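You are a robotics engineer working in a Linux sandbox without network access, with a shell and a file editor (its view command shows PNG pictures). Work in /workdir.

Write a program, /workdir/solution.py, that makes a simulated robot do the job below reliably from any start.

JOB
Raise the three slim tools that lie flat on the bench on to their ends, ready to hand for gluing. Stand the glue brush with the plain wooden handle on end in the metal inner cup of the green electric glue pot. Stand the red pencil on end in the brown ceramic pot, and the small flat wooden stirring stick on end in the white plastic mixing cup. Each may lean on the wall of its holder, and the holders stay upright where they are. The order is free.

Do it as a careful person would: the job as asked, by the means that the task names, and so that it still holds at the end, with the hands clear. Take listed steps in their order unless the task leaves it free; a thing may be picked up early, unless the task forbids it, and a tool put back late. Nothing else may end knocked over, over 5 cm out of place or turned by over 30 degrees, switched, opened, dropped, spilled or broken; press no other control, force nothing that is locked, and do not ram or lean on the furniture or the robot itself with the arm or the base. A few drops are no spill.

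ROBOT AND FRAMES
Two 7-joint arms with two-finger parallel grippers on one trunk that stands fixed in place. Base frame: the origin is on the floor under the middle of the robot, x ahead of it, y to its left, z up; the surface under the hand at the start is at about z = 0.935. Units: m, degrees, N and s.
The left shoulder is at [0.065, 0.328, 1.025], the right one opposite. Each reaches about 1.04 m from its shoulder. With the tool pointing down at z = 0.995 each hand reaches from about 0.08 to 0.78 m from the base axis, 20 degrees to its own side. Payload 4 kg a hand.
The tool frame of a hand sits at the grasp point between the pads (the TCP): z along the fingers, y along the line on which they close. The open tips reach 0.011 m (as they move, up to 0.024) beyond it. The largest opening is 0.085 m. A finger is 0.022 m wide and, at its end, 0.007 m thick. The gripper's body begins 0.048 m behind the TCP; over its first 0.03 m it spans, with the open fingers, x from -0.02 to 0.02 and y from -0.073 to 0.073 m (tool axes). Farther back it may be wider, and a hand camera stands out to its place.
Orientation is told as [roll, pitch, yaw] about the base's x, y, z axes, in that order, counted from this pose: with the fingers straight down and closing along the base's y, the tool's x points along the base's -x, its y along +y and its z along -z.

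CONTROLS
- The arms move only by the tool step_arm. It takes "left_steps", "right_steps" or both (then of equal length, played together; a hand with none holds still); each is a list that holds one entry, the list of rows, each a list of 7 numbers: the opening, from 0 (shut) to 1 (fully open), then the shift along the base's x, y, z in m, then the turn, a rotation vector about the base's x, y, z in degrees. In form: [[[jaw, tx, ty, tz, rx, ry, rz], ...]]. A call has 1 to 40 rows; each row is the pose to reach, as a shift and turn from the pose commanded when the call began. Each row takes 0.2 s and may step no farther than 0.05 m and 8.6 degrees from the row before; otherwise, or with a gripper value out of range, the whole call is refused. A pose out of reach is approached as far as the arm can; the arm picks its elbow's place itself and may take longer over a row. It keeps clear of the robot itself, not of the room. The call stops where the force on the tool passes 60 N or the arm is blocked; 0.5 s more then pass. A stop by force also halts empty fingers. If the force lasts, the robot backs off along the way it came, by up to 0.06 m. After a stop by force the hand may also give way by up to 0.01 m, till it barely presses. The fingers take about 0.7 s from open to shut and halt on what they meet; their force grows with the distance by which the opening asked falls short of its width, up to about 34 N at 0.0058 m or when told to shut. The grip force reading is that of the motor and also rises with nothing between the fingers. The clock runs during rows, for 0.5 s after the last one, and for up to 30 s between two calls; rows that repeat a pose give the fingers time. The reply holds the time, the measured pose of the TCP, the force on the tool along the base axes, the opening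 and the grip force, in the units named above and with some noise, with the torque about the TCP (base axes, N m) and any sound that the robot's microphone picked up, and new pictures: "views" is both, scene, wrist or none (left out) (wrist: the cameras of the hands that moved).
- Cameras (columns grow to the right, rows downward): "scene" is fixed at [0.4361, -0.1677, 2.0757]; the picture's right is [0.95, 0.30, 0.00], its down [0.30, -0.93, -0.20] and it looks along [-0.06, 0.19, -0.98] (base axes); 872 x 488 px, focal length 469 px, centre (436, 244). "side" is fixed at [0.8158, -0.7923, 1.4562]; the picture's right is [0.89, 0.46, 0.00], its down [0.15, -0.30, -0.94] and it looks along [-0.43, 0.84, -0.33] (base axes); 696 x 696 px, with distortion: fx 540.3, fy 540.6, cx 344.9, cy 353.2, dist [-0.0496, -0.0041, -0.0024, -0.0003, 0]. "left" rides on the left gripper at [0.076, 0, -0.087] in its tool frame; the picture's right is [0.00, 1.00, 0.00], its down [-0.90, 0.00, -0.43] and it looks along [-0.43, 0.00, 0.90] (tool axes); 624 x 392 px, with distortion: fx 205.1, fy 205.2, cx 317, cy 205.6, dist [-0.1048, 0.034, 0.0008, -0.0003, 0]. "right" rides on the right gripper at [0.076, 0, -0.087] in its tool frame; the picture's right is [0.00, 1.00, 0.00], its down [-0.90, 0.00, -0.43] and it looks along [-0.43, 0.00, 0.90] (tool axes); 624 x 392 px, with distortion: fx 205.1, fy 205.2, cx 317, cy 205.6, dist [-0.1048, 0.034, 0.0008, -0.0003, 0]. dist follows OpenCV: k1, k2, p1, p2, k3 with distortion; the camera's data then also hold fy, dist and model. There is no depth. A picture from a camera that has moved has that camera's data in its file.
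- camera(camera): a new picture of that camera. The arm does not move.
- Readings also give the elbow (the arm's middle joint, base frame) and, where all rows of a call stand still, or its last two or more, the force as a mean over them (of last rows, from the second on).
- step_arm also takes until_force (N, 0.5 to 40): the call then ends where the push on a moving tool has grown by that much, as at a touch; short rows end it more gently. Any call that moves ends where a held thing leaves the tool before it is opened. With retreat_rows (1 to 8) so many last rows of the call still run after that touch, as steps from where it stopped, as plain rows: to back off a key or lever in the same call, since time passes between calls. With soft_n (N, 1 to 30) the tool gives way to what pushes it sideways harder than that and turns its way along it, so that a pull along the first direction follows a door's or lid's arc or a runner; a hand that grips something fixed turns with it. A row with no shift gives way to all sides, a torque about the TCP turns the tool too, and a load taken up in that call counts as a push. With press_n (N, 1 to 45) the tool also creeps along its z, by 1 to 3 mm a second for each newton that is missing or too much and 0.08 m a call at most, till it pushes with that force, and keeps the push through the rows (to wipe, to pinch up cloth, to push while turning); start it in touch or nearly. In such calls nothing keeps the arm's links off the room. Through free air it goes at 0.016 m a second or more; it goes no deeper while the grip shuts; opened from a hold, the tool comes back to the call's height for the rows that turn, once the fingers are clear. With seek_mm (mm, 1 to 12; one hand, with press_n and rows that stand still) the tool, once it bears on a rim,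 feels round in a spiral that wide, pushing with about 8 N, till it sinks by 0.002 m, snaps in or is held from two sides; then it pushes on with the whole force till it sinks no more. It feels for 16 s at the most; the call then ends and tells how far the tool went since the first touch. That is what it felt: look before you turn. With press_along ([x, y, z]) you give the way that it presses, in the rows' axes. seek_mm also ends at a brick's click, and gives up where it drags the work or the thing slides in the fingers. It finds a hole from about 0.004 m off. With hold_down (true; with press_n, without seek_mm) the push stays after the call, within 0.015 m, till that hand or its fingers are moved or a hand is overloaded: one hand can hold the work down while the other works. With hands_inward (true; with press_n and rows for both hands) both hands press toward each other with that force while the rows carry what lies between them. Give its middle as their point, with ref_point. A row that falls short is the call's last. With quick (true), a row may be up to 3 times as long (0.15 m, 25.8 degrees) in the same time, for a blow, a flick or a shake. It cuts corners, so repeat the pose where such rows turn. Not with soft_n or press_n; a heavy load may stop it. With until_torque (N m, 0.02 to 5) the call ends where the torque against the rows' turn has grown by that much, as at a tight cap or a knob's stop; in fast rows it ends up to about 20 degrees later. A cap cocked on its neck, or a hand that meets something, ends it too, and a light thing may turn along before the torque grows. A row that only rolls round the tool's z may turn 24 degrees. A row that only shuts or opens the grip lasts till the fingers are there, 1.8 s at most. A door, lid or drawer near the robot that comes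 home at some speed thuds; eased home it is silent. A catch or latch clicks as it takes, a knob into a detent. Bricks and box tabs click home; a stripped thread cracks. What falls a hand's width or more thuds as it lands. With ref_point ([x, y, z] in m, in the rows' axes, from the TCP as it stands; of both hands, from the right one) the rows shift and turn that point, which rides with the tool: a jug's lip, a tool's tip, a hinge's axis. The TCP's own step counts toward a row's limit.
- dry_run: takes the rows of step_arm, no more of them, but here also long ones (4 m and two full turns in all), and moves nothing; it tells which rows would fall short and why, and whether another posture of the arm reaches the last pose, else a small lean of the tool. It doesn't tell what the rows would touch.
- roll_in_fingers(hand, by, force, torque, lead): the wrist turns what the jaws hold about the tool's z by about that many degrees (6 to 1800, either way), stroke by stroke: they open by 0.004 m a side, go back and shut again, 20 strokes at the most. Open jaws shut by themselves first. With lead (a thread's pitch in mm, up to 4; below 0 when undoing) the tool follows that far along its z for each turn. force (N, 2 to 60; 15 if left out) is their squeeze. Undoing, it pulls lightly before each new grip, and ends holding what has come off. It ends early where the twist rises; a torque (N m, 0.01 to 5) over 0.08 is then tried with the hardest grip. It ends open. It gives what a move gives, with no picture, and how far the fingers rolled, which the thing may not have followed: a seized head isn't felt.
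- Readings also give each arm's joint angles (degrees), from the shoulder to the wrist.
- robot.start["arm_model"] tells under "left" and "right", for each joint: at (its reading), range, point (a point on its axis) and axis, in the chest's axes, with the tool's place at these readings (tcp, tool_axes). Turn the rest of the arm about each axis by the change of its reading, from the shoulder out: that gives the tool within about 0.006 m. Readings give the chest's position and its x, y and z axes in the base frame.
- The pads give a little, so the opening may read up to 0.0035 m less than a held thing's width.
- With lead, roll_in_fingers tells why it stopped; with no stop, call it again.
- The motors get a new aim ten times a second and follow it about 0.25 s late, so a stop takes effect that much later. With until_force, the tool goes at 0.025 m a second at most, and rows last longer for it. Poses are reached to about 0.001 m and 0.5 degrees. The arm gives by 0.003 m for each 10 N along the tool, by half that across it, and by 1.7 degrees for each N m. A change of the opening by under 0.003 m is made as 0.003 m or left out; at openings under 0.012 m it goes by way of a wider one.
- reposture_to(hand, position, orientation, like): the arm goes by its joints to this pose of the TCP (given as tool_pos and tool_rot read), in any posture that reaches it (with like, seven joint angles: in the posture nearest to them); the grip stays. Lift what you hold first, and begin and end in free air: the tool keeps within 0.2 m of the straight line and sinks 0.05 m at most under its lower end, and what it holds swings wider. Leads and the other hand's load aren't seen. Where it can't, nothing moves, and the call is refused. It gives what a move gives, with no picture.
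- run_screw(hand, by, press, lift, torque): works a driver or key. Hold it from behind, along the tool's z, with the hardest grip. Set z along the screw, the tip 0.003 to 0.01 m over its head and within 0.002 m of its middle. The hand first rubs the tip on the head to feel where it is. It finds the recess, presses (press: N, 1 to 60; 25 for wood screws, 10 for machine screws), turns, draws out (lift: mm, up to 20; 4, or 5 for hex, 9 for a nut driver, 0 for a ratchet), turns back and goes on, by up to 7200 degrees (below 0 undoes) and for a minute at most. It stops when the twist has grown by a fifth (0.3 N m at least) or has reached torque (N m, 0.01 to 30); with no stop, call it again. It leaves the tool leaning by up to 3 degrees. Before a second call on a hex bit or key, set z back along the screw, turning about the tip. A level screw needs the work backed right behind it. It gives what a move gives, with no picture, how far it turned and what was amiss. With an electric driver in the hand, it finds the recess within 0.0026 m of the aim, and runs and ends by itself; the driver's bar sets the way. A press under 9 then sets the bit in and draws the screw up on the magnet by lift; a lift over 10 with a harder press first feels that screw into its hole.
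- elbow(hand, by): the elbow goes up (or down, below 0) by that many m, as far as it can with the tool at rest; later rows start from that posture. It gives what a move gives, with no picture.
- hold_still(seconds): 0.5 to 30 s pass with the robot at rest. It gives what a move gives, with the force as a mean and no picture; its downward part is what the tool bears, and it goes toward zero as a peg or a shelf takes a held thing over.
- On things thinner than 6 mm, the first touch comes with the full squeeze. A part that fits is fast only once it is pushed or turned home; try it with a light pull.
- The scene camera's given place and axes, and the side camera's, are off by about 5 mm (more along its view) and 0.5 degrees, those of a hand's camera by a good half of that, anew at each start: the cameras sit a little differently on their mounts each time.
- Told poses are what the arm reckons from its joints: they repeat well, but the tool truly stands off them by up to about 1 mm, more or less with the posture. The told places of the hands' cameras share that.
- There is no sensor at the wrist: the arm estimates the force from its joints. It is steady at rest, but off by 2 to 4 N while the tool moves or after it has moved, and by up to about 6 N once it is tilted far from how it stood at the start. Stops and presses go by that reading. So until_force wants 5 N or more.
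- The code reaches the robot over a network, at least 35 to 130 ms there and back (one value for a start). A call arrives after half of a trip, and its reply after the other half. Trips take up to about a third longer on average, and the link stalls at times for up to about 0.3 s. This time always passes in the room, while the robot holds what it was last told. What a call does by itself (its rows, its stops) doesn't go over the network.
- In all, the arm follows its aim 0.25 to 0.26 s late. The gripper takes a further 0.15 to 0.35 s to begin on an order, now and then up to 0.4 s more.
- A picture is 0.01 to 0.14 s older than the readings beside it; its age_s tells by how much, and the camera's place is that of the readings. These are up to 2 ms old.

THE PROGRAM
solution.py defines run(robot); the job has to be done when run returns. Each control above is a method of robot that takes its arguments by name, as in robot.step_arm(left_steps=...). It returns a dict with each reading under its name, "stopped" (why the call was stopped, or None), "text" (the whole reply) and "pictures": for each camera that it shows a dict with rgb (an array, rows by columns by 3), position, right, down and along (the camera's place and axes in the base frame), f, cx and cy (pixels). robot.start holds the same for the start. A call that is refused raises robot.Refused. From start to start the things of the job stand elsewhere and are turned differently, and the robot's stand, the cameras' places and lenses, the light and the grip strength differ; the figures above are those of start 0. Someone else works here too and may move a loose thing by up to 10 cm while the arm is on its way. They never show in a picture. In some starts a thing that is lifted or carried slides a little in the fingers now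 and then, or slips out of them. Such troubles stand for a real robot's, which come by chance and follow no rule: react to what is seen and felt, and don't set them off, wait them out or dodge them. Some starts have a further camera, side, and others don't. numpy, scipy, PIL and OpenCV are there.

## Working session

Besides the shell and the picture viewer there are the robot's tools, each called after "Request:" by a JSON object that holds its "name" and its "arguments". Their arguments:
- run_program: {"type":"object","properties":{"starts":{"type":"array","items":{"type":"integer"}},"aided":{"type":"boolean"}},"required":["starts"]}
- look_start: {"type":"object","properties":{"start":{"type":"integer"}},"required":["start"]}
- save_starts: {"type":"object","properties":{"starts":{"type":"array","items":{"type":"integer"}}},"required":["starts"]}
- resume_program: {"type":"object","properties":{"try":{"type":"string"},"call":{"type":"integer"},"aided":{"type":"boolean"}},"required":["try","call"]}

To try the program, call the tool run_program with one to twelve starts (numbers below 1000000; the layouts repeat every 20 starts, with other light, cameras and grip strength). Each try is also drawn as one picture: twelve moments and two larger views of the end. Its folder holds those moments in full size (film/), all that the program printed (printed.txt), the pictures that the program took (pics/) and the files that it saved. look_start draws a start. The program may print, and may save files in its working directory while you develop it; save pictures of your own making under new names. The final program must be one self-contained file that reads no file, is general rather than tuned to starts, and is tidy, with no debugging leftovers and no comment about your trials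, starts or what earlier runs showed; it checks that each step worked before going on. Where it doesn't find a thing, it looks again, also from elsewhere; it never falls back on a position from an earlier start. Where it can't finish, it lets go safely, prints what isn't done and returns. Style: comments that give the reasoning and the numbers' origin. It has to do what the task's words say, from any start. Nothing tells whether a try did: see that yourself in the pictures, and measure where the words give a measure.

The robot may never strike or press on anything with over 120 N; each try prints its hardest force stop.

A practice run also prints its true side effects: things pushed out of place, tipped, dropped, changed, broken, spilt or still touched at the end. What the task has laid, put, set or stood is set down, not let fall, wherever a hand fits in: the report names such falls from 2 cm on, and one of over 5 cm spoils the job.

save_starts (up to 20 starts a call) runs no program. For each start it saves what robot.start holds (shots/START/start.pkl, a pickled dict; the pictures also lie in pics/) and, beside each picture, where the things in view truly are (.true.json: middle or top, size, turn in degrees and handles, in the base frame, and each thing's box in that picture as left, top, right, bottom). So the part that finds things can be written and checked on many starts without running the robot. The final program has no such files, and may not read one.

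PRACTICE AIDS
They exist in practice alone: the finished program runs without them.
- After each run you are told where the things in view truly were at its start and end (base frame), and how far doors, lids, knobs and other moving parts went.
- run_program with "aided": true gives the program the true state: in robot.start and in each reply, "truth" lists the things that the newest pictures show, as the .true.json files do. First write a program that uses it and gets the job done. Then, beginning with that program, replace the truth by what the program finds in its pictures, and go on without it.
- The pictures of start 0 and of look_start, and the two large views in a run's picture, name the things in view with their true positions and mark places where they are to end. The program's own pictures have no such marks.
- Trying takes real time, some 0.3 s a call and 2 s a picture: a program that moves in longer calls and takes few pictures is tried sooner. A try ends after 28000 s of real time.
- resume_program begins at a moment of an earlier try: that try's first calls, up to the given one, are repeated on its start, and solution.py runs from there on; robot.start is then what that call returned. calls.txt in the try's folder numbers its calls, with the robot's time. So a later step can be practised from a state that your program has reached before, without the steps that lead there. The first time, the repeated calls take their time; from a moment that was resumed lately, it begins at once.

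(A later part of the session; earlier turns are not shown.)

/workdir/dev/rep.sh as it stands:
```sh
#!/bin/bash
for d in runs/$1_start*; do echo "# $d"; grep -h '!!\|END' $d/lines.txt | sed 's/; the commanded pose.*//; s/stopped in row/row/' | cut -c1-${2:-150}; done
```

Request:
{"name": "run_program", "arguments": {"starts": [13,14,17,23,26,32,34,35,36,37], "aided": true}}

```text
start 13: the program ran to its end; ended at 281 s after 122 calls; force stops 0; side effects: none; picture: runs/015_start13/film.png
truly, at the start (base frame, m): glue brush middle [0.3, 0.233, 0.943], turned -90.0 degrees; glue pot liner middle [0.725, 0.15, 1.056], turned -90.0 degrees; stirring stick middle [0.308, -0.01, 0.938], turned -101.0 degrees; mixing cup middle [0.41, 0.032, 0.978], turned 0.0 degrees; pencil middle [0.299, -0.219, 0.939], turned -171.0 degrees; brush jar middle [0.435, -0.174, 0.977], turned 170.0 degrees; kitchen scale tare button middle [0.534, 0.425, 0.954], slid to -0.0 (shut 0.0, open 0.002); white keytop middle [0.6, -0.335, 0.956], turned -90.0 degrees; white keytop middle [0.6, -0.37, 0.956], turned -90.0 degrees; white keytop middle [0.6, -0.3, 0.956], turned -90.0 degrees; white keytop middle [0.6, -0.405, 0.956], turned -90.0 degrees; white keytop middle [0.6, -0.44, 0.956], turned -90.0 degrees; white keytop middle [0.6, -0.475, 0.956], turned -90.0 degrees; keytop rack middle [0.597, -0.44, 0.95], turned -90.0 degrees; white keytop middle [0.6, -0.51, 0.956], turned -90.0 degrees; white keytop middle [0.6, -0.545, 0.956], turned -90.0 degrees
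truly, at the end (base frame, m): glue brush middle [0.692, 0.177, 1.088], turned 20.0 degrees; glue pot liner middle [0.725, 0.15, 1.056], turned -90.0 degrees; stirring stick middle [0.403, 0.002, 1.018], turned -102.0 degrees; mixing cup middle [0.41, 0.032, 0.978], turned 0.0 degrees; pencil middle [0.426, -0.195, 1.025], turned -111.0 degrees; brush jar middle [0.435, -0.174, 0.977], turned 170.0 degrees; kitchen scale tare button middle [0.534, 0.425, 0.954], slid to -0.0 (shut 0.0, open 0.002); white keytop middle [0.6, -0.475, 0.956], turned -90.0 degrees; white keytop middle [0.6, -0.44, 0.956], turned -90.0 degrees; white keytop middle [0.6, -0.51, 0.956], turned -90.0 degrees; white keytop middle [0.6, -0.405, 0.956], turned -90.0 degrees; white keytop middle [0.6, -0.545, 0.956], turned -90.0 degrees; white keytop middle [0.6, -0.37, 0.956], turned -90.0 degrees; polishing rag middle [0.362, 0.745, 0.938], its own corners [[0.251, 0.832, 0.938], [0.278, 0.635, 0.941], [0.473, 0.661, 0.939], [0.449, 0.855, 0.938]], 100% lying open; white keytop middle [0.6, -0.58, 0.956], turned -90.0 degrees; white keytop middle [0.6, -0.335, 0.956], turned -90.0 degrees
truly, parts that move: kitchen scale tare button slides from 0 (shut) to 2 (open) mm: -0 at the start, -0 to -0 on the way, -0 at the end; glue pot switch turns from -14 (shut) to 14 (open) degrees: -14 at the start, -14 to -14 on the way, -14 at the end; ink pad lid turns from 0 (shut) to 165 (open) degrees: -0 at the start, -0 to -0 on the way, -0 at the end; dial turns from 0 (shut) to 355 (open) degrees: 0 at the start, 0 to 0 on the way, 0 at the end; liner thermometer needle turns from 0 (shut) to 270 (open) degrees: 0 at the start, 0 to 0 on the way, 0 at the end; jacket thermometer needle turns from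 0 (shut) to 270 (open) degrees: 0 at the start, 0 to 0 on the way, 0 at the end

start 14: the program ran to its end; ended at 299 s after 130 calls; force stops 0; side effects: none; picture: runs/015_start14/film.png
truly, at the start (base frame, m): glue brush middle [0.3, 0.233, 0.943], turned -90.0 degrees; glue pot liner middle [0.725, 0.15, 1.056], turned -90.0 degrees; stirring stick middle [0.359, 0.078, 0.938], turned 88.0 degrees; mixing cup middle [0.426, 0.001, 0.978], turned -3.0 degrees; pencil middle [0.36, -0.254, 0.939], turned -173.0 degrees; brush jar middle [0.32, -0.178, 0.977], turned -105.0 degrees; kitchen scale tare button middle [0.534, 0.425, 0.954], slid to -0.0 (shut 0.0, open 0.002); white keytop middle [0.6, -0.335, 0.956], turned -90.0 degrees; white keytop middle [0.6, -0.37, 0.956], turned -90.0 degrees; white keytop middle [0.6, -0.3, 0.956], turned -90.0 degrees; white keytop middle [0.6, -0.405, 0.956], turned -90.0 degrees; white keytop middle [0.6, -0.44, 0.956], turned -90.0 degrees; white keytop middle [0.6, -0.475, 0.956], turned -90.0 degrees; keytop rack middle [0.597, -0.44, 0.95], turned -90.0 degrees; white keytop middle [0.6, -0.51, 0.956], turned -90.0 degrees; white keytop middle [0.6, -0.545, 0.956], turned -90.0 degrees
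truly, at the end (base frame, m): glue brush middle [0.692, 0.176, 1.088], turned 58.0 degrees; glue pot liner middle [0.725, 0.15, 1.056], turned -90.0 degrees; stirring stick middle [0.425, 0.034, 1.019], turned 88.0 degrees; mixing cup middle [0.426, 0.002, 0.978], turned -2.0 degrees; pencil middle [0.321, -0.201, 1.024], turned -107.0 degrees; brush jar middle [0.32, -0.178, 0.977], turned -105.0 degrees; kitchen scale tare button middle [0.534, 0.425, 0.954], slid to -0.0 (shut 0.0, open 0.002); white keytop middle [0.6, -0.475, 0.956], turned -90.0 degrees; white keytop middle [0.6, -0.44, 0.956], turned -90.0 degrees; white keytop middle [0.6, -0.51, 0.956], turned -90.0 degrees; white keytop middle [0.6, -0.405, 0.956], turned -90.0 degrees; white keytop middle [0.6, -0.545, 0.956], turned -90.0 degrees; white keytop middle [0.6, -0.37, 0.956], turned -90.0 degrees; polishing rag middle [0.362, 0.745, 0.938], its own corners [[0.251, 0.832, 0.938], [0.278, 0.635, 0.941], [0.473, 0.661, 0.939], [0.449, 0.855, 0.938]], 100% lying open; white keytop middle [0.6, -0.58, 0.956], turned -90.0 degrees; white keytop middle [0.6, -0.335, 0.956], turned -90.0 degrees
truly, parts that move: kitchen scale tare button slides from 0 (shut) to 2 (open) mm: -0 at the start, -0 to -0 on the way, -0 at the end; glue pot switch turns from -14 (shut) to 14 (open) degrees: -14 at the start, -14 to -14 on the way, -14 at the end; jacket thermometer needle turns from 0 (shut) to 270 (open) degrees: 0 at the start, 0 to 0 on the way, 0 at the end; dial turns from 0 (shut) to 355 (open) degrees: 0 at the start, 0 to 0 on the way, 0 at the end; liner thermometer needle turns from 0 (shut) to 270 (open) degrees: 0 at the start, 0 to 0 on the way, 0 at the end

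start 17: the program ran to its end; ended at 280 s after 126 calls; force stops 0; side effects: none; picture: runs/015_start17/film.png
truly, at the start (base frame, m): glue brush middle [0.3, 0.233, 0.943], turned -90.0 degrees; glue pot liner middle [0.725, 0.15, 1.056], turned -90.0 degrees; stirring stick middle [0.304, 0.133, 0.938], turned 40.0 degrees; mixing cup middle [0.366, 0.003, 0.978], turned -44.0 degrees; pencil middle [0.26, -0.361, 0.939], turned -96.0 degrees; brush jar middle [0.401, -0.142, 0.977], turned -57.0 degrees; kitchen scale tare button middle [0.534, 0.425, 0.954], slid to -0.0 (shut 0.0, open 0.002); white keytop middle [0.6, -0.335, 0.956], turned -90.0 degrees; white keytop middle [0.6, -0.37, 0.956], turned -90.0 degrees; white keytop middle [0.6, -0.3, 0.956], turned -90.0 degrees; white keytop middle [0.6, -0.405, 0.956], turned -90.0 degrees; white keytop middle [0.6, -0.44, 0.956], turned -90.0 degrees; white keytop middle [0.6, -0.475, 0.956], turned -90.0 degrees; keytop rack middle [0.597, -0.44, 0.95], turned -90.0 degrees; white keytop middle [0.6, -0.51, 0.956], turned -90.0 degrees; white keytop middle [0.6, -0.545, 0.956], turned -90.0 degrees
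truly, at the end (base frame, m): glue brush middle [0.693, 0.177, 1.088], turned 41.0 degrees; glue pot liner middle [0.725, 0.15, 1.056], turned -90.0 degrees; stirring stick middle [0.37, 0.034, 1.019], turned -99.0 degrees; mixing cup middle [0.366, 0.003, 0.978], turned -44.0 degrees; pencil middle [0.399, -0.164, 1.024], turned 80.0 degrees; brush jar middle [0.401, -0.142, 0.977], turned -57.0 degrees; kitchen scale tare button middle [0.534, 0.425, 0.954], slid to -0.0 (shut 0.0, open 0.002); white keytop middle [0.6, -0.475, 0.956], turned -90.0 degrees; white keytop middle [0.6, -0.44, 0.956], turned -90.0 degrees; white keytop middle [0.6, -0.51, 0.956], turned -90.0 degrees; white keytop middle [0.6, -0.405, 0.956], turned -90.0 degrees; white keytop middle [0.6, -0.545, 0.956], turned -90.0 degrees; white keytop middle [0.6, -0.37, 0.956], turned -90.0 degrees; polishing rag middle [0.362, 0.745, 0.938], its own corners [[0.251, 0.832, 0.938], [0.278, 0.635, 0.941], [0.473, 0.661, 0.939], [0.449, 0.855, 0.938]], 100% lying open; white keytop middle [0.6, -0.58, 0.956], turned -90.0 degrees; white keytop middle [0.6, -0.335, 0.956], turned -90.0 degrees
truly, parts that move: kitchen scale tare button slides from 0 (shut) to 2 (open) mm: -0 at the start, -0 to -0 on the way, -0 at the end; glue pot switch turns from -14 (shut) to 14 (open) degrees: -14 at the start, -14 to -14 on the way, -14 at the end; jacket thermometer needle turns from 0 (shut) to 270 (open) degrees: 0 at the start, 0 to 0 on the way, 0 at the end; liner thermometer needle turns from 0 (shut) to 270 (open) degrees: 0 at the start, 0 to 0 on the way, 0 at the end

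start 23: the program ran to its end; ended at 189 s after 89 calls; force stops 0; side effects: none; picture: runs/015_start23/film.png
truly, at the start (base frame, m): glue brush middle [0.3, 0.233, 0.943], turned -90.0 degrees; glue pot liner middle [0.725, 0.15, 1.056], turned -90.0 degrees; stirring stick middle [0.286, 0.04, 0.938], turned -104.0 degrees; mixing cup middle [0.402, 0.127, 0.978], turned 82.0 degrees; pencil middle [0.412, -0.244, 0.939], turned 9.0 degrees; brush jar middle [0.336, -0.133, 0.977], turned -101.0 degrees; kitchen scale tare button middle [0.534, 0.425, 0.954], slid to -0.0 (shut 0.0, open 0.002); white keytop middle [0.6, -0.335, 0.956], turned -90.0 degrees; white keytop middle [0.6, -0.37, 0.956], turned -90.0 degrees; white keytop middle [0.6, -0.3, 0.956], turned -90.0 degrees; white keytop middle [0.6, -0.405, 0.956], turned -90.0 degrees; white keytop middle [0.6, -0.44, 0.956], turned -90.0 degrees; white keytop middle [0.6, -0.475, 0.956], turned -90.0 degrees; keytop rack middle [0.597, -0.44, 0.95], turned -90.0 degrees; white keytop middle [0.6, -0.51, 0.956], turned -90.0 degrees; white keytop middle [0.6, -0.545, 0.956], turned -90.0 degrees
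truly, at the end (base frame, m): glue brush middle [0.692, 0.176, 1.088], turned 53.0 degrees; glue pot liner middle [0.725, 0.15, 1.056], turned -90.0 degrees; stirring stick middle [0.405, 0.095, 1.018], turned -85.0 degrees; mixing cup middle [0.402, 0.126, 0.978], turned 82.0 degrees; pencil middle [0.338, -0.155, 1.024], turned 99.0 degrees; brush jar middle [0.336, -0.133, 0.977], turned -101.0 degrees; kitchen scale tare button middle [0.534, 0.425, 0.954], slid to -0.0 (shut 0.0, open 0.002); white keytop middle [0.6, -0.475, 0.956], turned -90.0 degrees; white keytop middle [0.6, -0.44, 0.956], turned -90.0 degrees; white keytop middle [0.6, -0.51, 0.956], turned -90.0 degrees; white keytop middle [0.6, -0.405, 0.956], turned -90.0 degrees; white keytop middle [0.6, -0.545, 0.956], turned -90.0 degrees; white keytop middle [0.6, -0.37, 0.956], turned -90.0 degrees; polishing rag middle [0.362, 0.745, 0.938], its own corners [[0.251, 0.832, 0.938], [0.278, 0.635, 0.941], [0.473, 0.661, 0.939], [0.449, 0.855, 0.938]], 100% lying open; white keytop middle [0.6, -0.58, 0.956], turned -90.0 degrees; white keytop middle [0.6, -0.335, 0.956], turned -90.0 degrees
truly, parts that move: kitchen scale tare button slides from 0 (shut) to 2 (open) mm: -0 at the start, -0 to -0 on the way, -0 at the end; dial turns from 0 (shut) to 355 (open) degrees: 0 at the start, 0 to 0 on the way, 0 at the end; glue pot switch turns from -14 (shut) to 14 (open) degrees: -14 at the start, -14 to -14 on the way, -14 at the end; liner thermometer needle turns from 0 (shut) to 270 (open) degrees: 0 at the start, 0 to 0 on the way, 0 at the end; jacket thermometer needle turns from 0 (shut) to 270 (open) degrees: 0 at the start, 0 to 0 on the way, 0 at the end

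start 26: the program ran to its end; ended at 217 s after 105 calls; force stops 0; side effects: none; picture: runs/015_start26/film.png
truly, at the start (base frame, m): glue brush middle [0.35, 0.183, 0.943], turned -90.0 degrees; glue pot liner middle [0.775, 0.1, 1.056], turned -90.0 degrees; stirring stick middle [0.347, 0.067, 0.938], turned 80.0 degrees; mixing cup middle [0.466, 0.09, 0.978], turned 71.0 degrees; pencil middle [0.419, -0.364, 0.939], turned -20.0 degrees; brush jar middle [0.322, -0.28, 0.977], turned -92.0 degrees; kitchen scale tare button middle [0.584, 0.375, 0.954], slid to -0.0 (shut 0.0, open 0.002); white keytop middle [0.65, -0.35, 0.956], turned -90.0 degrees; white keytop middle [0.65, -0.385, 0.956], turned -90.0 degrees; white keytop middle [0.65, -0.42, 0.956], turned -90.0 degrees; white keytop middle [0.65, -0.455, 0.956], turned -90.0 degrees; white keytop middle [0.65, -0.49, 0.956], turned -90.0 degrees; white keytop middle [0.65, -0.525, 0.956], turned -90.0 degrees; kitchen scale middle [0.67, 0.43, 0.944], turned -90.0 degrees; keytop rack middle [0.647, -0.49, 0.95], turned -90.0 degrees; key lead middle [0.682, -0.262, 0.944], turned -90.0 degrees
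truly, at the end (base frame, m): glue brush middle [0.742, 0.125, 1.089], turned 62.0 degrees; glue pot liner middle [0.775, 0.1, 1.056], turned -90.0 degrees; stirring stick middle [0.461, 0.059, 1.018], turned 83.0 degrees; mixing cup middle [0.466, 0.09, 0.978], turned 71.0 degrees; pencil middle [0.306, -0.271, 1.015], turned -36.0 degrees; brush jar middle [0.322, -0.28, 0.977], turned -92.0 degrees; polishing rag middle [0.412, 0.695, 0.938], its own corners [[0.301, 0.782, 0.938], [0.328, 0.585, 0.941], [0.523, 0.611, 0.939], [0.499, 0.805, 0.938]], 100% lying open; kitchen scale tare button middle [0.584, 0.375, 0.954], slid to -0.0 (shut 0.0, open 0.002); white keytop middle [0.65, -0.455, 0.956], turned -90.0 degrees; white keytop middle [0.65, -0.49, 0.956], turned -90.0 degrees; white keytop middle [0.65, -0.42, 0.956], turned -90.0 degrees; white keytop middle [0.65, -0.525, 0.956], turned -90.0 degrees; white keytop middle [0.65, -0.385, 0.956], turned -90.0 degrees; white keytop middle [0.65, -0.56, 0.956], turned -90.0 degrees; white keytop middle [0.65, -0.35, 0.956], turned -90.0 degrees; sanding block middle [0.6, 0.63, 0.95], turned -10.0 degrees
truly, parts that move: kitchen scale tare button slides from 0 (shut) to 2 (open) mm: -0 at the start, -0 to -0 on the way, -0 at the end; glue pot switch turns from -14 (shut) to 14 (open) degrees: -14 at the start, -14 to -14 on the way, -14 at the end; dial turns from 0 (shut) to 355 (open) degrees: 0 at the start, 0 to 0 on the way, 0 at the end; liner thermometer needle turns from 0 (shut) to 270 (open) degrees: 0 at the start, 0 to 0 on the way, 0 at the end; jacket thermometer needle turns from 0 (shut) to 270 (open) degrees: 0 at the start, 0 to 0 on the way, 0 at the end

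start 32: the program ran to its end; ended at 330 s after 179 calls; force stops 0; side effects: none; picture: runs/015_start32/film.png
truly, at the start (base frame, m): glue brush middle [0.35, 0.233, 0.943], turned -90.0 degrees; glue pot liner middle [0.775, 0.15, 1.056], turned -90.0 degrees; stirring stick middle [0.341, -0.009, 0.938], turned -43.0 degrees; mixing cup middle [0.4, 0.127, 0.978], turned -137.0 degrees; pencil middle [0.392, -0.404, 0.939], turned 24.0 degrees; brush jar middle [0.501, -0.313, 0.977], turned 153.0 degrees; kitchen scale tare button middle [0.584, 0.425, 0.954], slid to -0.0 (shut 0.0, open 0.002); white keytop middle [0.65, -0.335, 0.956], turned -90.0 degrees; white keytop middle [0.65, -0.37, 0.956], turned -90.0 degrees; white keytop middle [0.65, -0.3, 0.956], turned -90.0 degrees; white keytop middle [0.65, -0.405, 0.956], turned -90.0 degrees; white keytop middle [0.65, -0.44, 0.956], turned -90.0 degrees; white keytop middle [0.65, -0.475, 0.956], turned -90.0 degrees; keytop rack middle [0.647, -0.44, 0.95], turned -90.0 degrees; white keytop middle [0.65, -0.51, 0.956], turned -90.0 degrees; white keytop middle [0.65, -0.545, 0.956], turned -90.0 degrees
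truly, at the end (base frame, m): glue brush middle [0.365, 0.233, 0.943], turned -84.0 degrees; glue pot liner middle [0.775, 0.15, 1.056], turned -90.0 degrees; stirring stick middle [0.406, 0.107, 1.006], turned 106.0 degrees; mixing cup middle [0.4, 0.127, 0.978], turned -137.0 degrees; pencil middle [0.492, -0.329, 1.015], turned 69.0 degrees; brush jar middle [0.501, -0.313, 0.977], turned 154.0 degrees; kitchen scale tare button middle [0.584, 0.425, 0.954], slid to -0.0 (shut 0.0, open 0.002); polishing rag middle [0.412, 0.745, 0.938], its own corners [[0.301, 0.832, 0.938], [0.328, 0.635, 0.941], [0.523, 0.661, 0.939], [0.499, 0.855, 0.938]], 100% lying open; white keytop middle [0.65, -0.475, 0.956], turned -90.0 degrees; white keytop middle [0.65, -0.44, 0.956], turned -90.0 degrees; white keytop middle [0.65, -0.51, 0.956], turned -90.0 degrees; white keytop middle [0.65, -0.405, 0.956], turned -90.0 degrees; white keytop middle [0.65, -0.545, 0.956], turned -90.0 degrees; white keytop middle [0.65, -0.37, 0.956], turned -90.0 degrees; white keytop middle [0.65, -0.58, 0.956], turned -90.0 degrees; white keytop middle [0.65, -0.335, 0.956], turned -90.0 degrees
truly, parts that move: kitchen scale tare button slides from 0 (shut) to 2 (open) mm: -0 at the start, -0 to -0 on the way, -0 at the end; glue pot switch turns from -14 (shut) to 14 (open) degrees: -14 at the start, -14 to -14 on the way, -14 at the end; dial turns from 0 (shut) to 355 (open) degrees: 0 at the start, 0 to 0 on the way, 0 at the end; jacket thermometer needle turns from 0 (shut) to 270 (open) degrees: 0 at the start, 0 to 0 on the way, 0 at the end

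start 34: the program ran to its end; ended at 208 s after 96 calls; force stops 0; side effects: none; picture: runs/015_start34/film.png
truly, at the start (base frame, m): glue brush middle [0.3, 0.233, 0.943], turned -90.0 degrees; glue pot liner middle [0.725, 0.15, 1.056], turned -90.0 degrees; stirring stick middle [0.359, 0.078, 0.938], turned 88.0 degrees; mixing cup middle [0.426, 0.001, 0.978], turned -3.0 degrees; pencil middle [0.36, -0.254, 0.939], turned -173.0 degrees; brush jar middle [0.32, -0.178, 0.977], turned -105.0 degrees; kitchen scale tare button middle [0.534, 0.425, 0.954], slid to -0.0 (shut 0.0, open 0.002); white keytop middle [0.6, -0.335, 0.956], turned -90.0 degrees; white keytop middle [0.6, -0.37, 0.956], turned -90.0 degrees; white keytop middle [0.6, -0.3, 0.956], turned -90.0 degrees; white keytop middle [0.6, -0.405, 0.956], turned -90.0 degrees; white keytop middle [0.6, -0.44, 0.956], turned -90.0 degrees; white keytop middle [0.6, -0.475, 0.956], turned -90.0 degrees; keytop rack middle [0.597, -0.44, 0.95], turned -90.0 degrees; white keytop middle [0.6, -0.51, 0.956], turned -90.0 degrees; white keytop middle [0.6, -0.545, 0.956], turned -90.0 degrees
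truly, at the end (base frame, m): glue brush middle [0.685, 0.138, 1.088], turned 170.0 degrees; glue pot liner middle [0.725, 0.15, 1.056], turned -90.0 degrees; stirring stick middle [0.419, 0.021, 1.006], turned 112.0 degrees; mixing cup middle [0.426, 0.001, 0.978], turned -3.0 degrees; pencil middle [0.32, -0.2, 1.025], turned -102.0 degrees; brush jar middle [0.32, -0.178, 0.977], turned -105.0 degrees; kitchen scale tare button middle [0.534, 0.425, 0.954], slid to -0.0 (shut 0.0, open 0.002); white keytop middle [0.6, -0.475, 0.956], turned -90.0 degrees; white keytop middle [0.6, -0.44, 0.956], turned -90.0 degrees; white keytop middle [0.6, -0.51, 0.956], turned -90.0 degrees; white keytop middle [0.6, -0.405, 0.956], turned -90.0 degrees; white keytop middle [0.6, -0.545, 0.956], turned -90.0 degrees; white keytop middle [0.6, -0.37, 0.956], turned -90.0 degrees; polishing rag middle [0.362, 0.745, 0.938], its own corners [[0.251, 0.832, 0.938], [0.278, 0.635, 0.941], [0.473, 0.661, 0.939], [0.449, 0.855, 0.938]], 100% lying open; white keytop middle [0.6, -0.58, 0.956], turned -90.0 degrees; white keytop middle [0.6, -0.335, 0.956], turned -90.0 degrees
truly, parts that move: kitchen scale tare button slides from 0 (shut) to 2 (open) mm: -0 at the start, -0 to -0 on the way, -0 at the end; glue pot switch turns from -14 (shut) to 14 (open) degrees: -14 at the start, -14 to -14 on the way, -14 at the end; dial turns from 0 (shut) to 355 (open) degrees: 0 at the start, 0 to 0 on the way, 0 at the end; ink pad lid turns from 0 (shut) to 165 (open) degrees: -0 at the start, -0 to -0 on the way, -0 at the end; liner thermometer needle turns from 0 (shut) to 270 (open) degrees: 0 at the start, 0 to 0 on the way, 0 at the end; jacket thermometer needle turns from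 0 (shut) to 270 (open) degrees: 0 at the start, 0 to 0 on the way, 0 at the end

start 35: the program ran to its end; ended at 188 s after 89 calls; force stops 0; side effects: none; picture: runs/015_start35/film.png
truly, at the start (base frame, m): glue brush middle [0.3, 0.233, 0.943], turned -90.0 degrees; glue pot liner middle [0.725, 0.15, 1.056], turned -90.0 degrees; stirring stick middle [0.388, 0.014, 0.938], turned -159.0 degrees; mixing cup middle [0.387, 0.12, 0.978], turned -35.0 degrees; pencil middle [0.262, -0.06, 0.939], turned 81.0 degrees; brush jar middle [0.392, -0.214, 0.977], turned 163.0 degrees; kitchen scale tare button middle [0.534, 0.425, 0.954], slid to -0.0 (shut 0.0, open 0.002); white keytop middle [0.6, -0.335, 0.956], turned -90.0 degrees; white keytop middle [0.6, -0.37, 0.956], turned -90.0 degrees; white keytop middle [0.6, -0.3, 0.956], turned -90.0 degrees; white keytop middle [0.6, -0.405, 0.956], turned -90.0 degrees; white keytop middle [0.6, -0.44, 0.956], turned -90.0 degrees; white keytop middle [0.6, -0.475, 0.956], turned -90.0 degrees; keytop rack middle [0.597, -0.44, 0.95], turned -90.0 degrees; white keytop middle [0.6, -0.51, 0.956], turned -90.0 degrees; white keytop middle [0.6, -0.545, 0.956], turned -90.0 degrees
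truly, at the end (base frame, m): glue brush middle [0.687, 0.134, 1.087], turned 118.0 degrees; glue pot liner middle [0.725, 0.15, 1.056], turned -90.0 degrees; stirring stick middle [0.394, 0.089, 1.017], turned -74.0 degrees; mixing cup middle [0.387, 0.12, 0.978], turned -36.0 degrees; pencil middle [0.393, -0.233, 1.015], turned 94.0 degrees; brush jar middle [0.392, -0.214, 0.977], turned 163.0 degrees; kitchen scale tare button middle [0.534, 0.425, 0.954], slid to -0.0 (shut 0.0, open 0.002); white keytop middle [0.6, -0.44, 0.956], turned -90.0 degrees; white keytop middle [0.6, -0.405, 0.956], turned -90.0 degrees; white keytop middle [0.6, -0.545, 0.956], turned -90.0 degrees; white keytop middle [0.6, -0.37, 0.956], turned -90.0 degrees; polishing rag middle [0.362, 0.745, 0.938], its own corners [[0.251, 0.832, 0.938], [0.278, 0.635, 0.941], [0.473, 0.661, 0.939], [0.449, 0.855, 0.938]], 100% lying open; white keytop middle [0.6, -0.58, 0.956], turned -90.0 degrees; white keytop middle [0.6, -0.335, 0.956], turned -90.0 degrees; keytop rack middle [0.597, -0.44, 0.95], turned -90.0 degrees; white keytop middle [0.6, -0.3, 0.956], turned -90.0 degrees
truly, parts that move: kitchen scale tare button slides from 0 (shut) to 2 (open) mm: -0 at the start, -0 to -0 on the way, -0 at the end; glue pot switch turns from -14 (shut) to 14 (open) degrees: -14 at the start, -14 to -14 on the way, -14 at the end; dial turns from 0 (shut) to 355 (open) degrees: 0 at the start, 0 to 0 on the way, 0 at the end; ink pad lid turns from 0 (shut) to 165 (open) degrees: -0 at the start, -0 to -0 on the way, -0 at the end; jacket thermometer needle turns from 0 (shut) to 270 (open) degrees: 0 at the start, 0 to 0 on the way, 0 at the end

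start 36: the program ran to its end; ended at 769 s after 376 calls; force stops 0; side effects: mixing cup tipped; mixing cup was pushed out of place; picture: runs/015_start36/film.png
truly, at the start (base frame, m): glue brush middle [0.25, 0.233, 0.943], turned -90.0 degrees; glue pot liner middle [0.675, 0.15, 1.056], turned -90.0 degrees; stirring stick middle [0.239, -0.063, 0.938], turned -178.0 degrees; mixing cup middle [0.363, 0.014, 0.978], turned -58.0 degrees; pencil middle [0.26, -0.228, 0.939], turned 73.0 degrees; brush jar middle [0.382, -0.219, 0.977], turned -104.0 degrees; kitchen scale tare button middle [0.484, 0.425, 0.954], slid to -0.0 (shut 0.0, open 0.002); white keytop middle [0.55, -0.335, 0.956], turned -90.0 degrees; white keytop middle [0.55, -0.37, 0.956], turned -90.0 degrees; white keytop middle [0.55, -0.3, 0.956], turned -90.0 degrees; white keytop middle [0.55, -0.405, 0.956], turned -90.0 degrees; white keytop middle [0.55, -0.44, 0.956], turned -90.0 degrees; white keytop middle [0.55, -0.475, 0.956], turned -90.0 degrees; keytop rack middle [0.547, -0.44, 0.95], turned -90.0 degrees; white keytop middle [0.55, -0.51, 0.956], turned -90.0 degrees; kitchen scale middle [0.57, 0.48, 0.944], turned -90.0 degrees
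truly, at the end (base frame, m): glue brush middle [0.632, 0.138, 1.088], turned 118.0 degrees; glue pot liner middle [0.672, 0.151, 1.056], turned -87.0 degrees; stirring stick middle [0.246, -0.063, 0.938], turned -178.0 degrees; mixing cup middle [0.399, -0.012, 0.969], turned 154.0 degrees; pencil middle [0.375, -0.241, 1.024], turned 65.0 degrees; brush jar middle [0.382, -0.219, 0.977], turned -104.0 degrees; kitchen scale tare button middle [0.484, 0.425, 0.954], slid to -0.0 (shut 0.0, open 0.002); white keytop middle [0.55, -0.475, 0.956], turned -90.0 degrees; white keytop middle [0.55, -0.44, 0.956], turned -90.0 degrees; white keytop middle [0.55, -0.51, 0.956], turned -90.0 degrees; white keytop middle [0.55, -0.405, 0.956], turned -90.0 degrees; white keytop middle [0.55, -0.545, 0.956], turned -90.0 degrees; white keytop middle [0.55, -0.37, 0.956], turned -90.0 degrees; white keytop middle [0.55, -0.58, 0.956], turned -90.0 degrees; white keytop middle [0.55, -0.335, 0.956], turned -90.0 degrees; keytop rack middle [0.547, -0.44, 0.95], turned -90.0 degrees
truly, parts that move: kitchen scale tare button slides from 0 (shut) to 2 (open) mm: -0 at the start, -0 to -0 on the way, -0 at the end; dial turns from 0 (shut) to 355 (open) degrees: 0 at the start, 0 to 0 on the way, 0 at the end; glue pot switch turns from -14 (shut) to 14 (open) degrees: -14 at the start, -14 to -14 on the way, -14 at the end; ink pad lid turns from 0 (shut) to 165 (open) degrees: -0 at the start, -0 to -0 on the way, -0 at the end; liner thermometer needle turns from 0 (shut) to 270 (open) degrees: 0 at the start, 0 to 0 on the way, 0 at the end; jacket thermometer needle turns from 0 (shut) to 270 (open) degrees: 0 at the start, 0 to 0 on the way, 0 at the end

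start 37: the program ran to its end; ended at 196 s after 98 calls; force stops 0; side effects: none; picture: runs/015_start37/film.png
truly, at the start (base frame, m): glue brush middle [0.3, 0.233, 0.943], turned -90.0 degrees; glue pot liner middle [0.725, 0.15, 1.056], turned -90.0 degrees; stirring stick middle [0.304, 0.133, 0.938], turned 40.0 degrees; mixing cup middle [0.366, 0.003, 0.978], turned -44.0 degrees; pencil middle [0.26, -0.361, 0.939], turned -96.0 degrees; brush jar middle [0.401, -0.142, 0.977], turned -57.0 degrees; kitchen scale tare button middle [0.534, 0.425, 0.954], slid to -0.0 (shut 0.0, open 0.002); white keytop middle [0.6, -0.335, 0.956], turned -90.0 degrees; white keytop middle [0.6, -0.37, 0.956], turned -90.0 degrees; white keytop middle [0.6, -0.3, 0.956], turned -90.0 degrees; white keytop middle [0.6, -0.405, 0.956], turned -90.0 degrees; white keytop middle [0.6, -0.44, 0.956], turned -90.0 degrees; white keytop middle [0.6, -0.475, 0.956], turned -90.0 degrees; keytop rack middle [0.597, -0.44, 0.95], turned -90.0 degrees; white keytop middle [0.6, -0.51, 0.956], turned -90.0 degrees; white keytop middle [0.6, -0.545, 0.956], turned -90.0 degrees
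truly, at the end (base frame, m): glue brush middle [0.692, 0.176, 1.088], turned 58.0 degrees; glue pot liner middle [0.725, 0.15, 1.056], turned -90.0 degrees; stirring stick middle [0.359, 0.035, 1.019], turned -80.0 degrees; mixing cup middle [0.366, 0.004, 0.978], turned -43.0 degrees; pencil middle [0.407, -0.164, 1.024], turned 131.0 degrees; brush jar middle [0.401, -0.142, 0.977], turned -57.0 degrees; kitchen scale tare button middle [0.534, 0.425, 0.954], slid to -0.0 (shut 0.0, open 0.002); white keytop middle [0.6, -0.475, 0.956], turned -90.0 degrees; white keytop middle [0.6, -0.44, 0.956], turned -90.0 degrees; white keytop middle [0.6, -0.51, 0.956], turned -90.0 degrees; white keytop middle [0.6, -0.405, 0.956], turned -90.0 degrees; white keytop middle [0.6, -0.545, 0.956], turned -90.0 degrees; white keytop middle [0.6, -0.37, 0.956], turned -90.0 degrees; polishing rag middle [0.362, 0.745, 0.938], its own corners [[0.251, 0.832, 0.938], [0.278, 0.635, 0.941], [0.473, 0.661, 0.939], [0.449, 0.855, 0.938]], 100% lying open; white keytop middle [0.6, -0.58, 0.956], turned -90.0 degrees; white keytop middle [0.6, -0.335, 0.956], turned -90.0 degrees
truly, parts that move: kitchen scale tare button slides from 0 (shut) to 2 (open) mm: -0 at the start, -0 to -0 on the way, -0 at the end; glue pot switch turns from -14 (shut) to 14 (open) degrees: -14 at the start, -14 to -14 on the way, -14 at the end; dial turns from 0 (shut) to 355 (open) degrees: 0 at the start, 0 to 0 on the way, 0 at the end; liner thermometer needle turns from 0 (shut) to 270 (open) degrees: 0 at the start, 0 to 0 on the way, 0 at the end; jacket thermometer needle turns from 0 (shut) to 270 (open) degrees: 0 at the start, 0 to 0 on the way, 0 at the end
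```

```bash
cd /workdir; bash dev/rep.sh 015; wc -l dev/*.py
```

```text
# runs/015_start13
  51.3 !!TOOL SHIFT glue brush [0.301, 0.237, 0.943] [0.312, 0.22, 0.943] -94.0 -93.0
  51.3 !!STOP fetch/lift row 7 (left hand): the held thing left the tool
  51.3 !!PRINT Setback with the glue brush: the left hand didn't arrive (row 7 (left hand): the held thing left the tool
 187.0    match 31 overview/find stirring stick 0.88 [  0.297   0.23  177.576] err 252 !!FALSE
 280.9 END cpu 32 [('glue brush', 9), ('stirring stick', 101), ('pencil', 98)]
# runs/015_start14
  55.1 !!STOP fetch/lift row 6 (left hand): the held thing left the tool
  55.1 !!PRINT Setback with the glue brush: the left hand didn't arrive (row 6 (left hand): the held thing left the tool
 182.1 !!TOOL SHIFT pencil [0.36, -0.25, 0.939] [0.356, -0.264, 0.939] -173.0 -172.0
 182.1 !!STOP fetch/lift row 6 (right hand): the held thing left the tool
 182.1 !!PRINT Setback with the pencil: the right hand didn't arrive (row 6 (right hand): the held thing left the tool
 294.8 END cpu 32 [('glue brush', 9), ('stirring stick', 98), ('pencil', 97)]
# runs/015_start17
  41.3 !!TOOL SHIFT glue brush [0.3, 0.232, 0.943] [0.301, 0.203, 0.943] -89.0 -89.0
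  41.3 !!STOP fetch/lift row 10 (left hand): the held thing left the tool
  41.3 !!PRINT Setback with the glue brush: the left hand didn't arrive (row 10 (left hand): the held thing left the tool
  91.5 !!TOOL SHIFT stirring stick [0.305, 0.132, 0.938] [0.31, 0.12, 0.938] 41.0 42.0
  91.5 !!STOP fetch/lift row 6 (left hand): the held thing left the tool
  91.5 !!PRINT Setback with the stirring stick: the left hand didn't arrive (row 6 (left hand): the held thing left the tool
 100.0    match 11 survey/overview/find stirring stick 0.91 [ 0.259  0.216 -0.139] err 109 !!FALSE
 172.4    match 24 survey/overview/find stirring stick 0.93 [0.257 0.216 0.046] err 109 !!FALSE
 280.2 END cpu 37 [('glue brush', 10), ('stirring stick', 98), ('pencil', 97)]
# runs/015_start23
 184.6 END cpu 21 [('glue brush', 8), ('stirring stick', 100), ('pencil', 98)]
# runs/015_start26
 156.5 !!STOP fetch/lift row 6 (right hand): the held thing left the tool
 156.5 !!PRINT Setback with the pencil: the right hand didn't arrive (row 6 (right hand): the held thing left the tool
 213.3 END cpu 28 [('glue brush', 8), ('stirring stick', 99), ('pencil', 86)]
# runs/015_start32
  50.0 !!STOP stand/bring row 6 (left hand): the held thing left the tool
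  50.0 !!PRINT Setback with the glue brush: the left hand didn't arrive (row 6 (left hand): the held thing left the tool
  89.0 !!TOOL SHIFT stirring stick [0.34, -0.01, 0.938] [0.368, -0.019, 0.938] -43.0 -43.0
  89.0 !!STOP fetch/lift row 9 (right hand): the held thing left the tool
  89.0 !!PRINT Setback with the stirring stick: the right hand didn't arrive (row 9 (right hand): the held thing left the tool
 329.5 END cpu 53 [('glue brush', 90), ('stirring stick', 125), ('pencil', 117)]
# runs/015_start34
  47.9 !!TOOL SHIFT glue brush [0.3, 0.233, 0.943] [0.39, 0.271, 0.943] -90.0 -91.0
 203.3 END cpu 21 [('glue brush', 9), ('stirring stick', 125), ('pencil', 96)]
# runs/015_start35
 188.0 END cpu 24 [('glue brush', 13), ('stirring stick', 103), ('pencil', 109)]
# runs/015_start36
  21.4    match 2 survey/locate/scan/find pencil 0.63 [ 0.27  -0.187 75.051] err 42 !!FALSE
  59.1 !!TOOL SHIFT glue brush [0.251, 0.236, 0.943] [0.265, 0.223, 0.943] -93.0 -92.0
  59.1 !!STOP fetch/lift row 7 (left hand): the held thing left the tool
  59.1 !!PRINT Setback with the glue brush: the left hand didn't arrive (row 7 (left hand): the held thing left the tool
 108.6 !!HOLDER SHIFT mixing cup [0.363, 0.014, 0.978] [0.355, 0.035, 0.978] 0
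 119.3 !!HOLDER SHIFT mixing cup [0.355, 0.035, 0.978] [0.357, 0.05, 0.978] 0
 132.6 !!HOLDER SHIFT mixing cup [0.357, 0.05, 0.978] [0.359, 0.067, 0.978] 0
 145.7 !!HOLDER SHIFT mixing cup [0.359, 0.067, 0.978] [0.362, 0.092, 0.978] 0
 148.1 !!PRINT Setback with the stirring stick: it doesn't go into the mixing cup.
 168.5 !!HOLDER SHIFT mixing cup [0.362, 0.092, 0.978] [0.399, -0.012, 0.969] 84
 171.4 !!STOP  row 10 (left hand): the force on the tool changed by as much as was asked
 325.0 !!PRINT Setback with the pencil: it can't be gripped.
 465.6 !!PRINT Setback with the stirring stick: the mixing cup isn't found.
 655.7 !!PRINT Setback with the stirring stick: the mixing cup isn't found.
 690.1 !!PRINT Setback with the stirring stick: the mixing cup isn't found.
 725.2 !!PRINT Setback with the stirring stick: the mixing cup isn't found.
 760.8 !!PRINT Setback with the stirring stick: the mixing cup isn't found.
 764.8 !!PRINT Not done: the stirring stick isn't seen standing in the mixing cup.
 764.8 END cpu 100 [('glue brush', 9), ('stirring stick', 0), ('pencil', 97)]
# runs/015_start37
  79.0 !!TOOL SHIFT stirring stick [0.304, 0.133, 0.938] [0.379, 0.194, 0.938] 40.0 40.0
 122.5 !!REACH survey/make_way eft hand out of reach, approached as far as the arm can: row 2 (row 2: joint 1, 6 at its end (1 is at the shoulder); sh
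 122.5 !!SHORT survey/make_way [   0.424    0.107    1.195 -119.973  -60.      -0.1  ] [   0.425    0.109    1.23  -119.751  -60.       0.   ] [-175.4
 191.4 END cpu 29 [('glue brush', 9), ('stirring stick', 99), ('pencil', 96)]
    59 dev/aided1.py
    25 dev/base0.py
    18 dev/cam.py
  1116 dev/clean.py
    10 dev/data.py
     9 dev/ed.py
    17 dev/fitctl.py
    12 dev/inhand.py
    33 dev/kin0.py
     8 dev/lib.py
    14 dev/mont.py
    81 dev/p1_head.py
   216 dev/p2_see.py
   340 dev/p3_plan.py
   124 dev/p4_move.py
   355 dev/p5_job.py
    11 dev/show.py
    96 dev/spy.py
    13 dev/sum1.py
    25 dev/t_dec.py
    16 dev/t_err.py
    29 dev/t_plan.py
    17 dev/t_plan2.py
    36 dev/t_pot.py
    15 dev/t_prof.py
    19 dev/t_rel.py
    16 dev/t_rim.py
    47 dev/t_rod.py
    24 dev/t_stand.py
    28 dev/t_still.py
    17 dev/x_dry.py
    14 dev/x_lift.py
  2860 total
```

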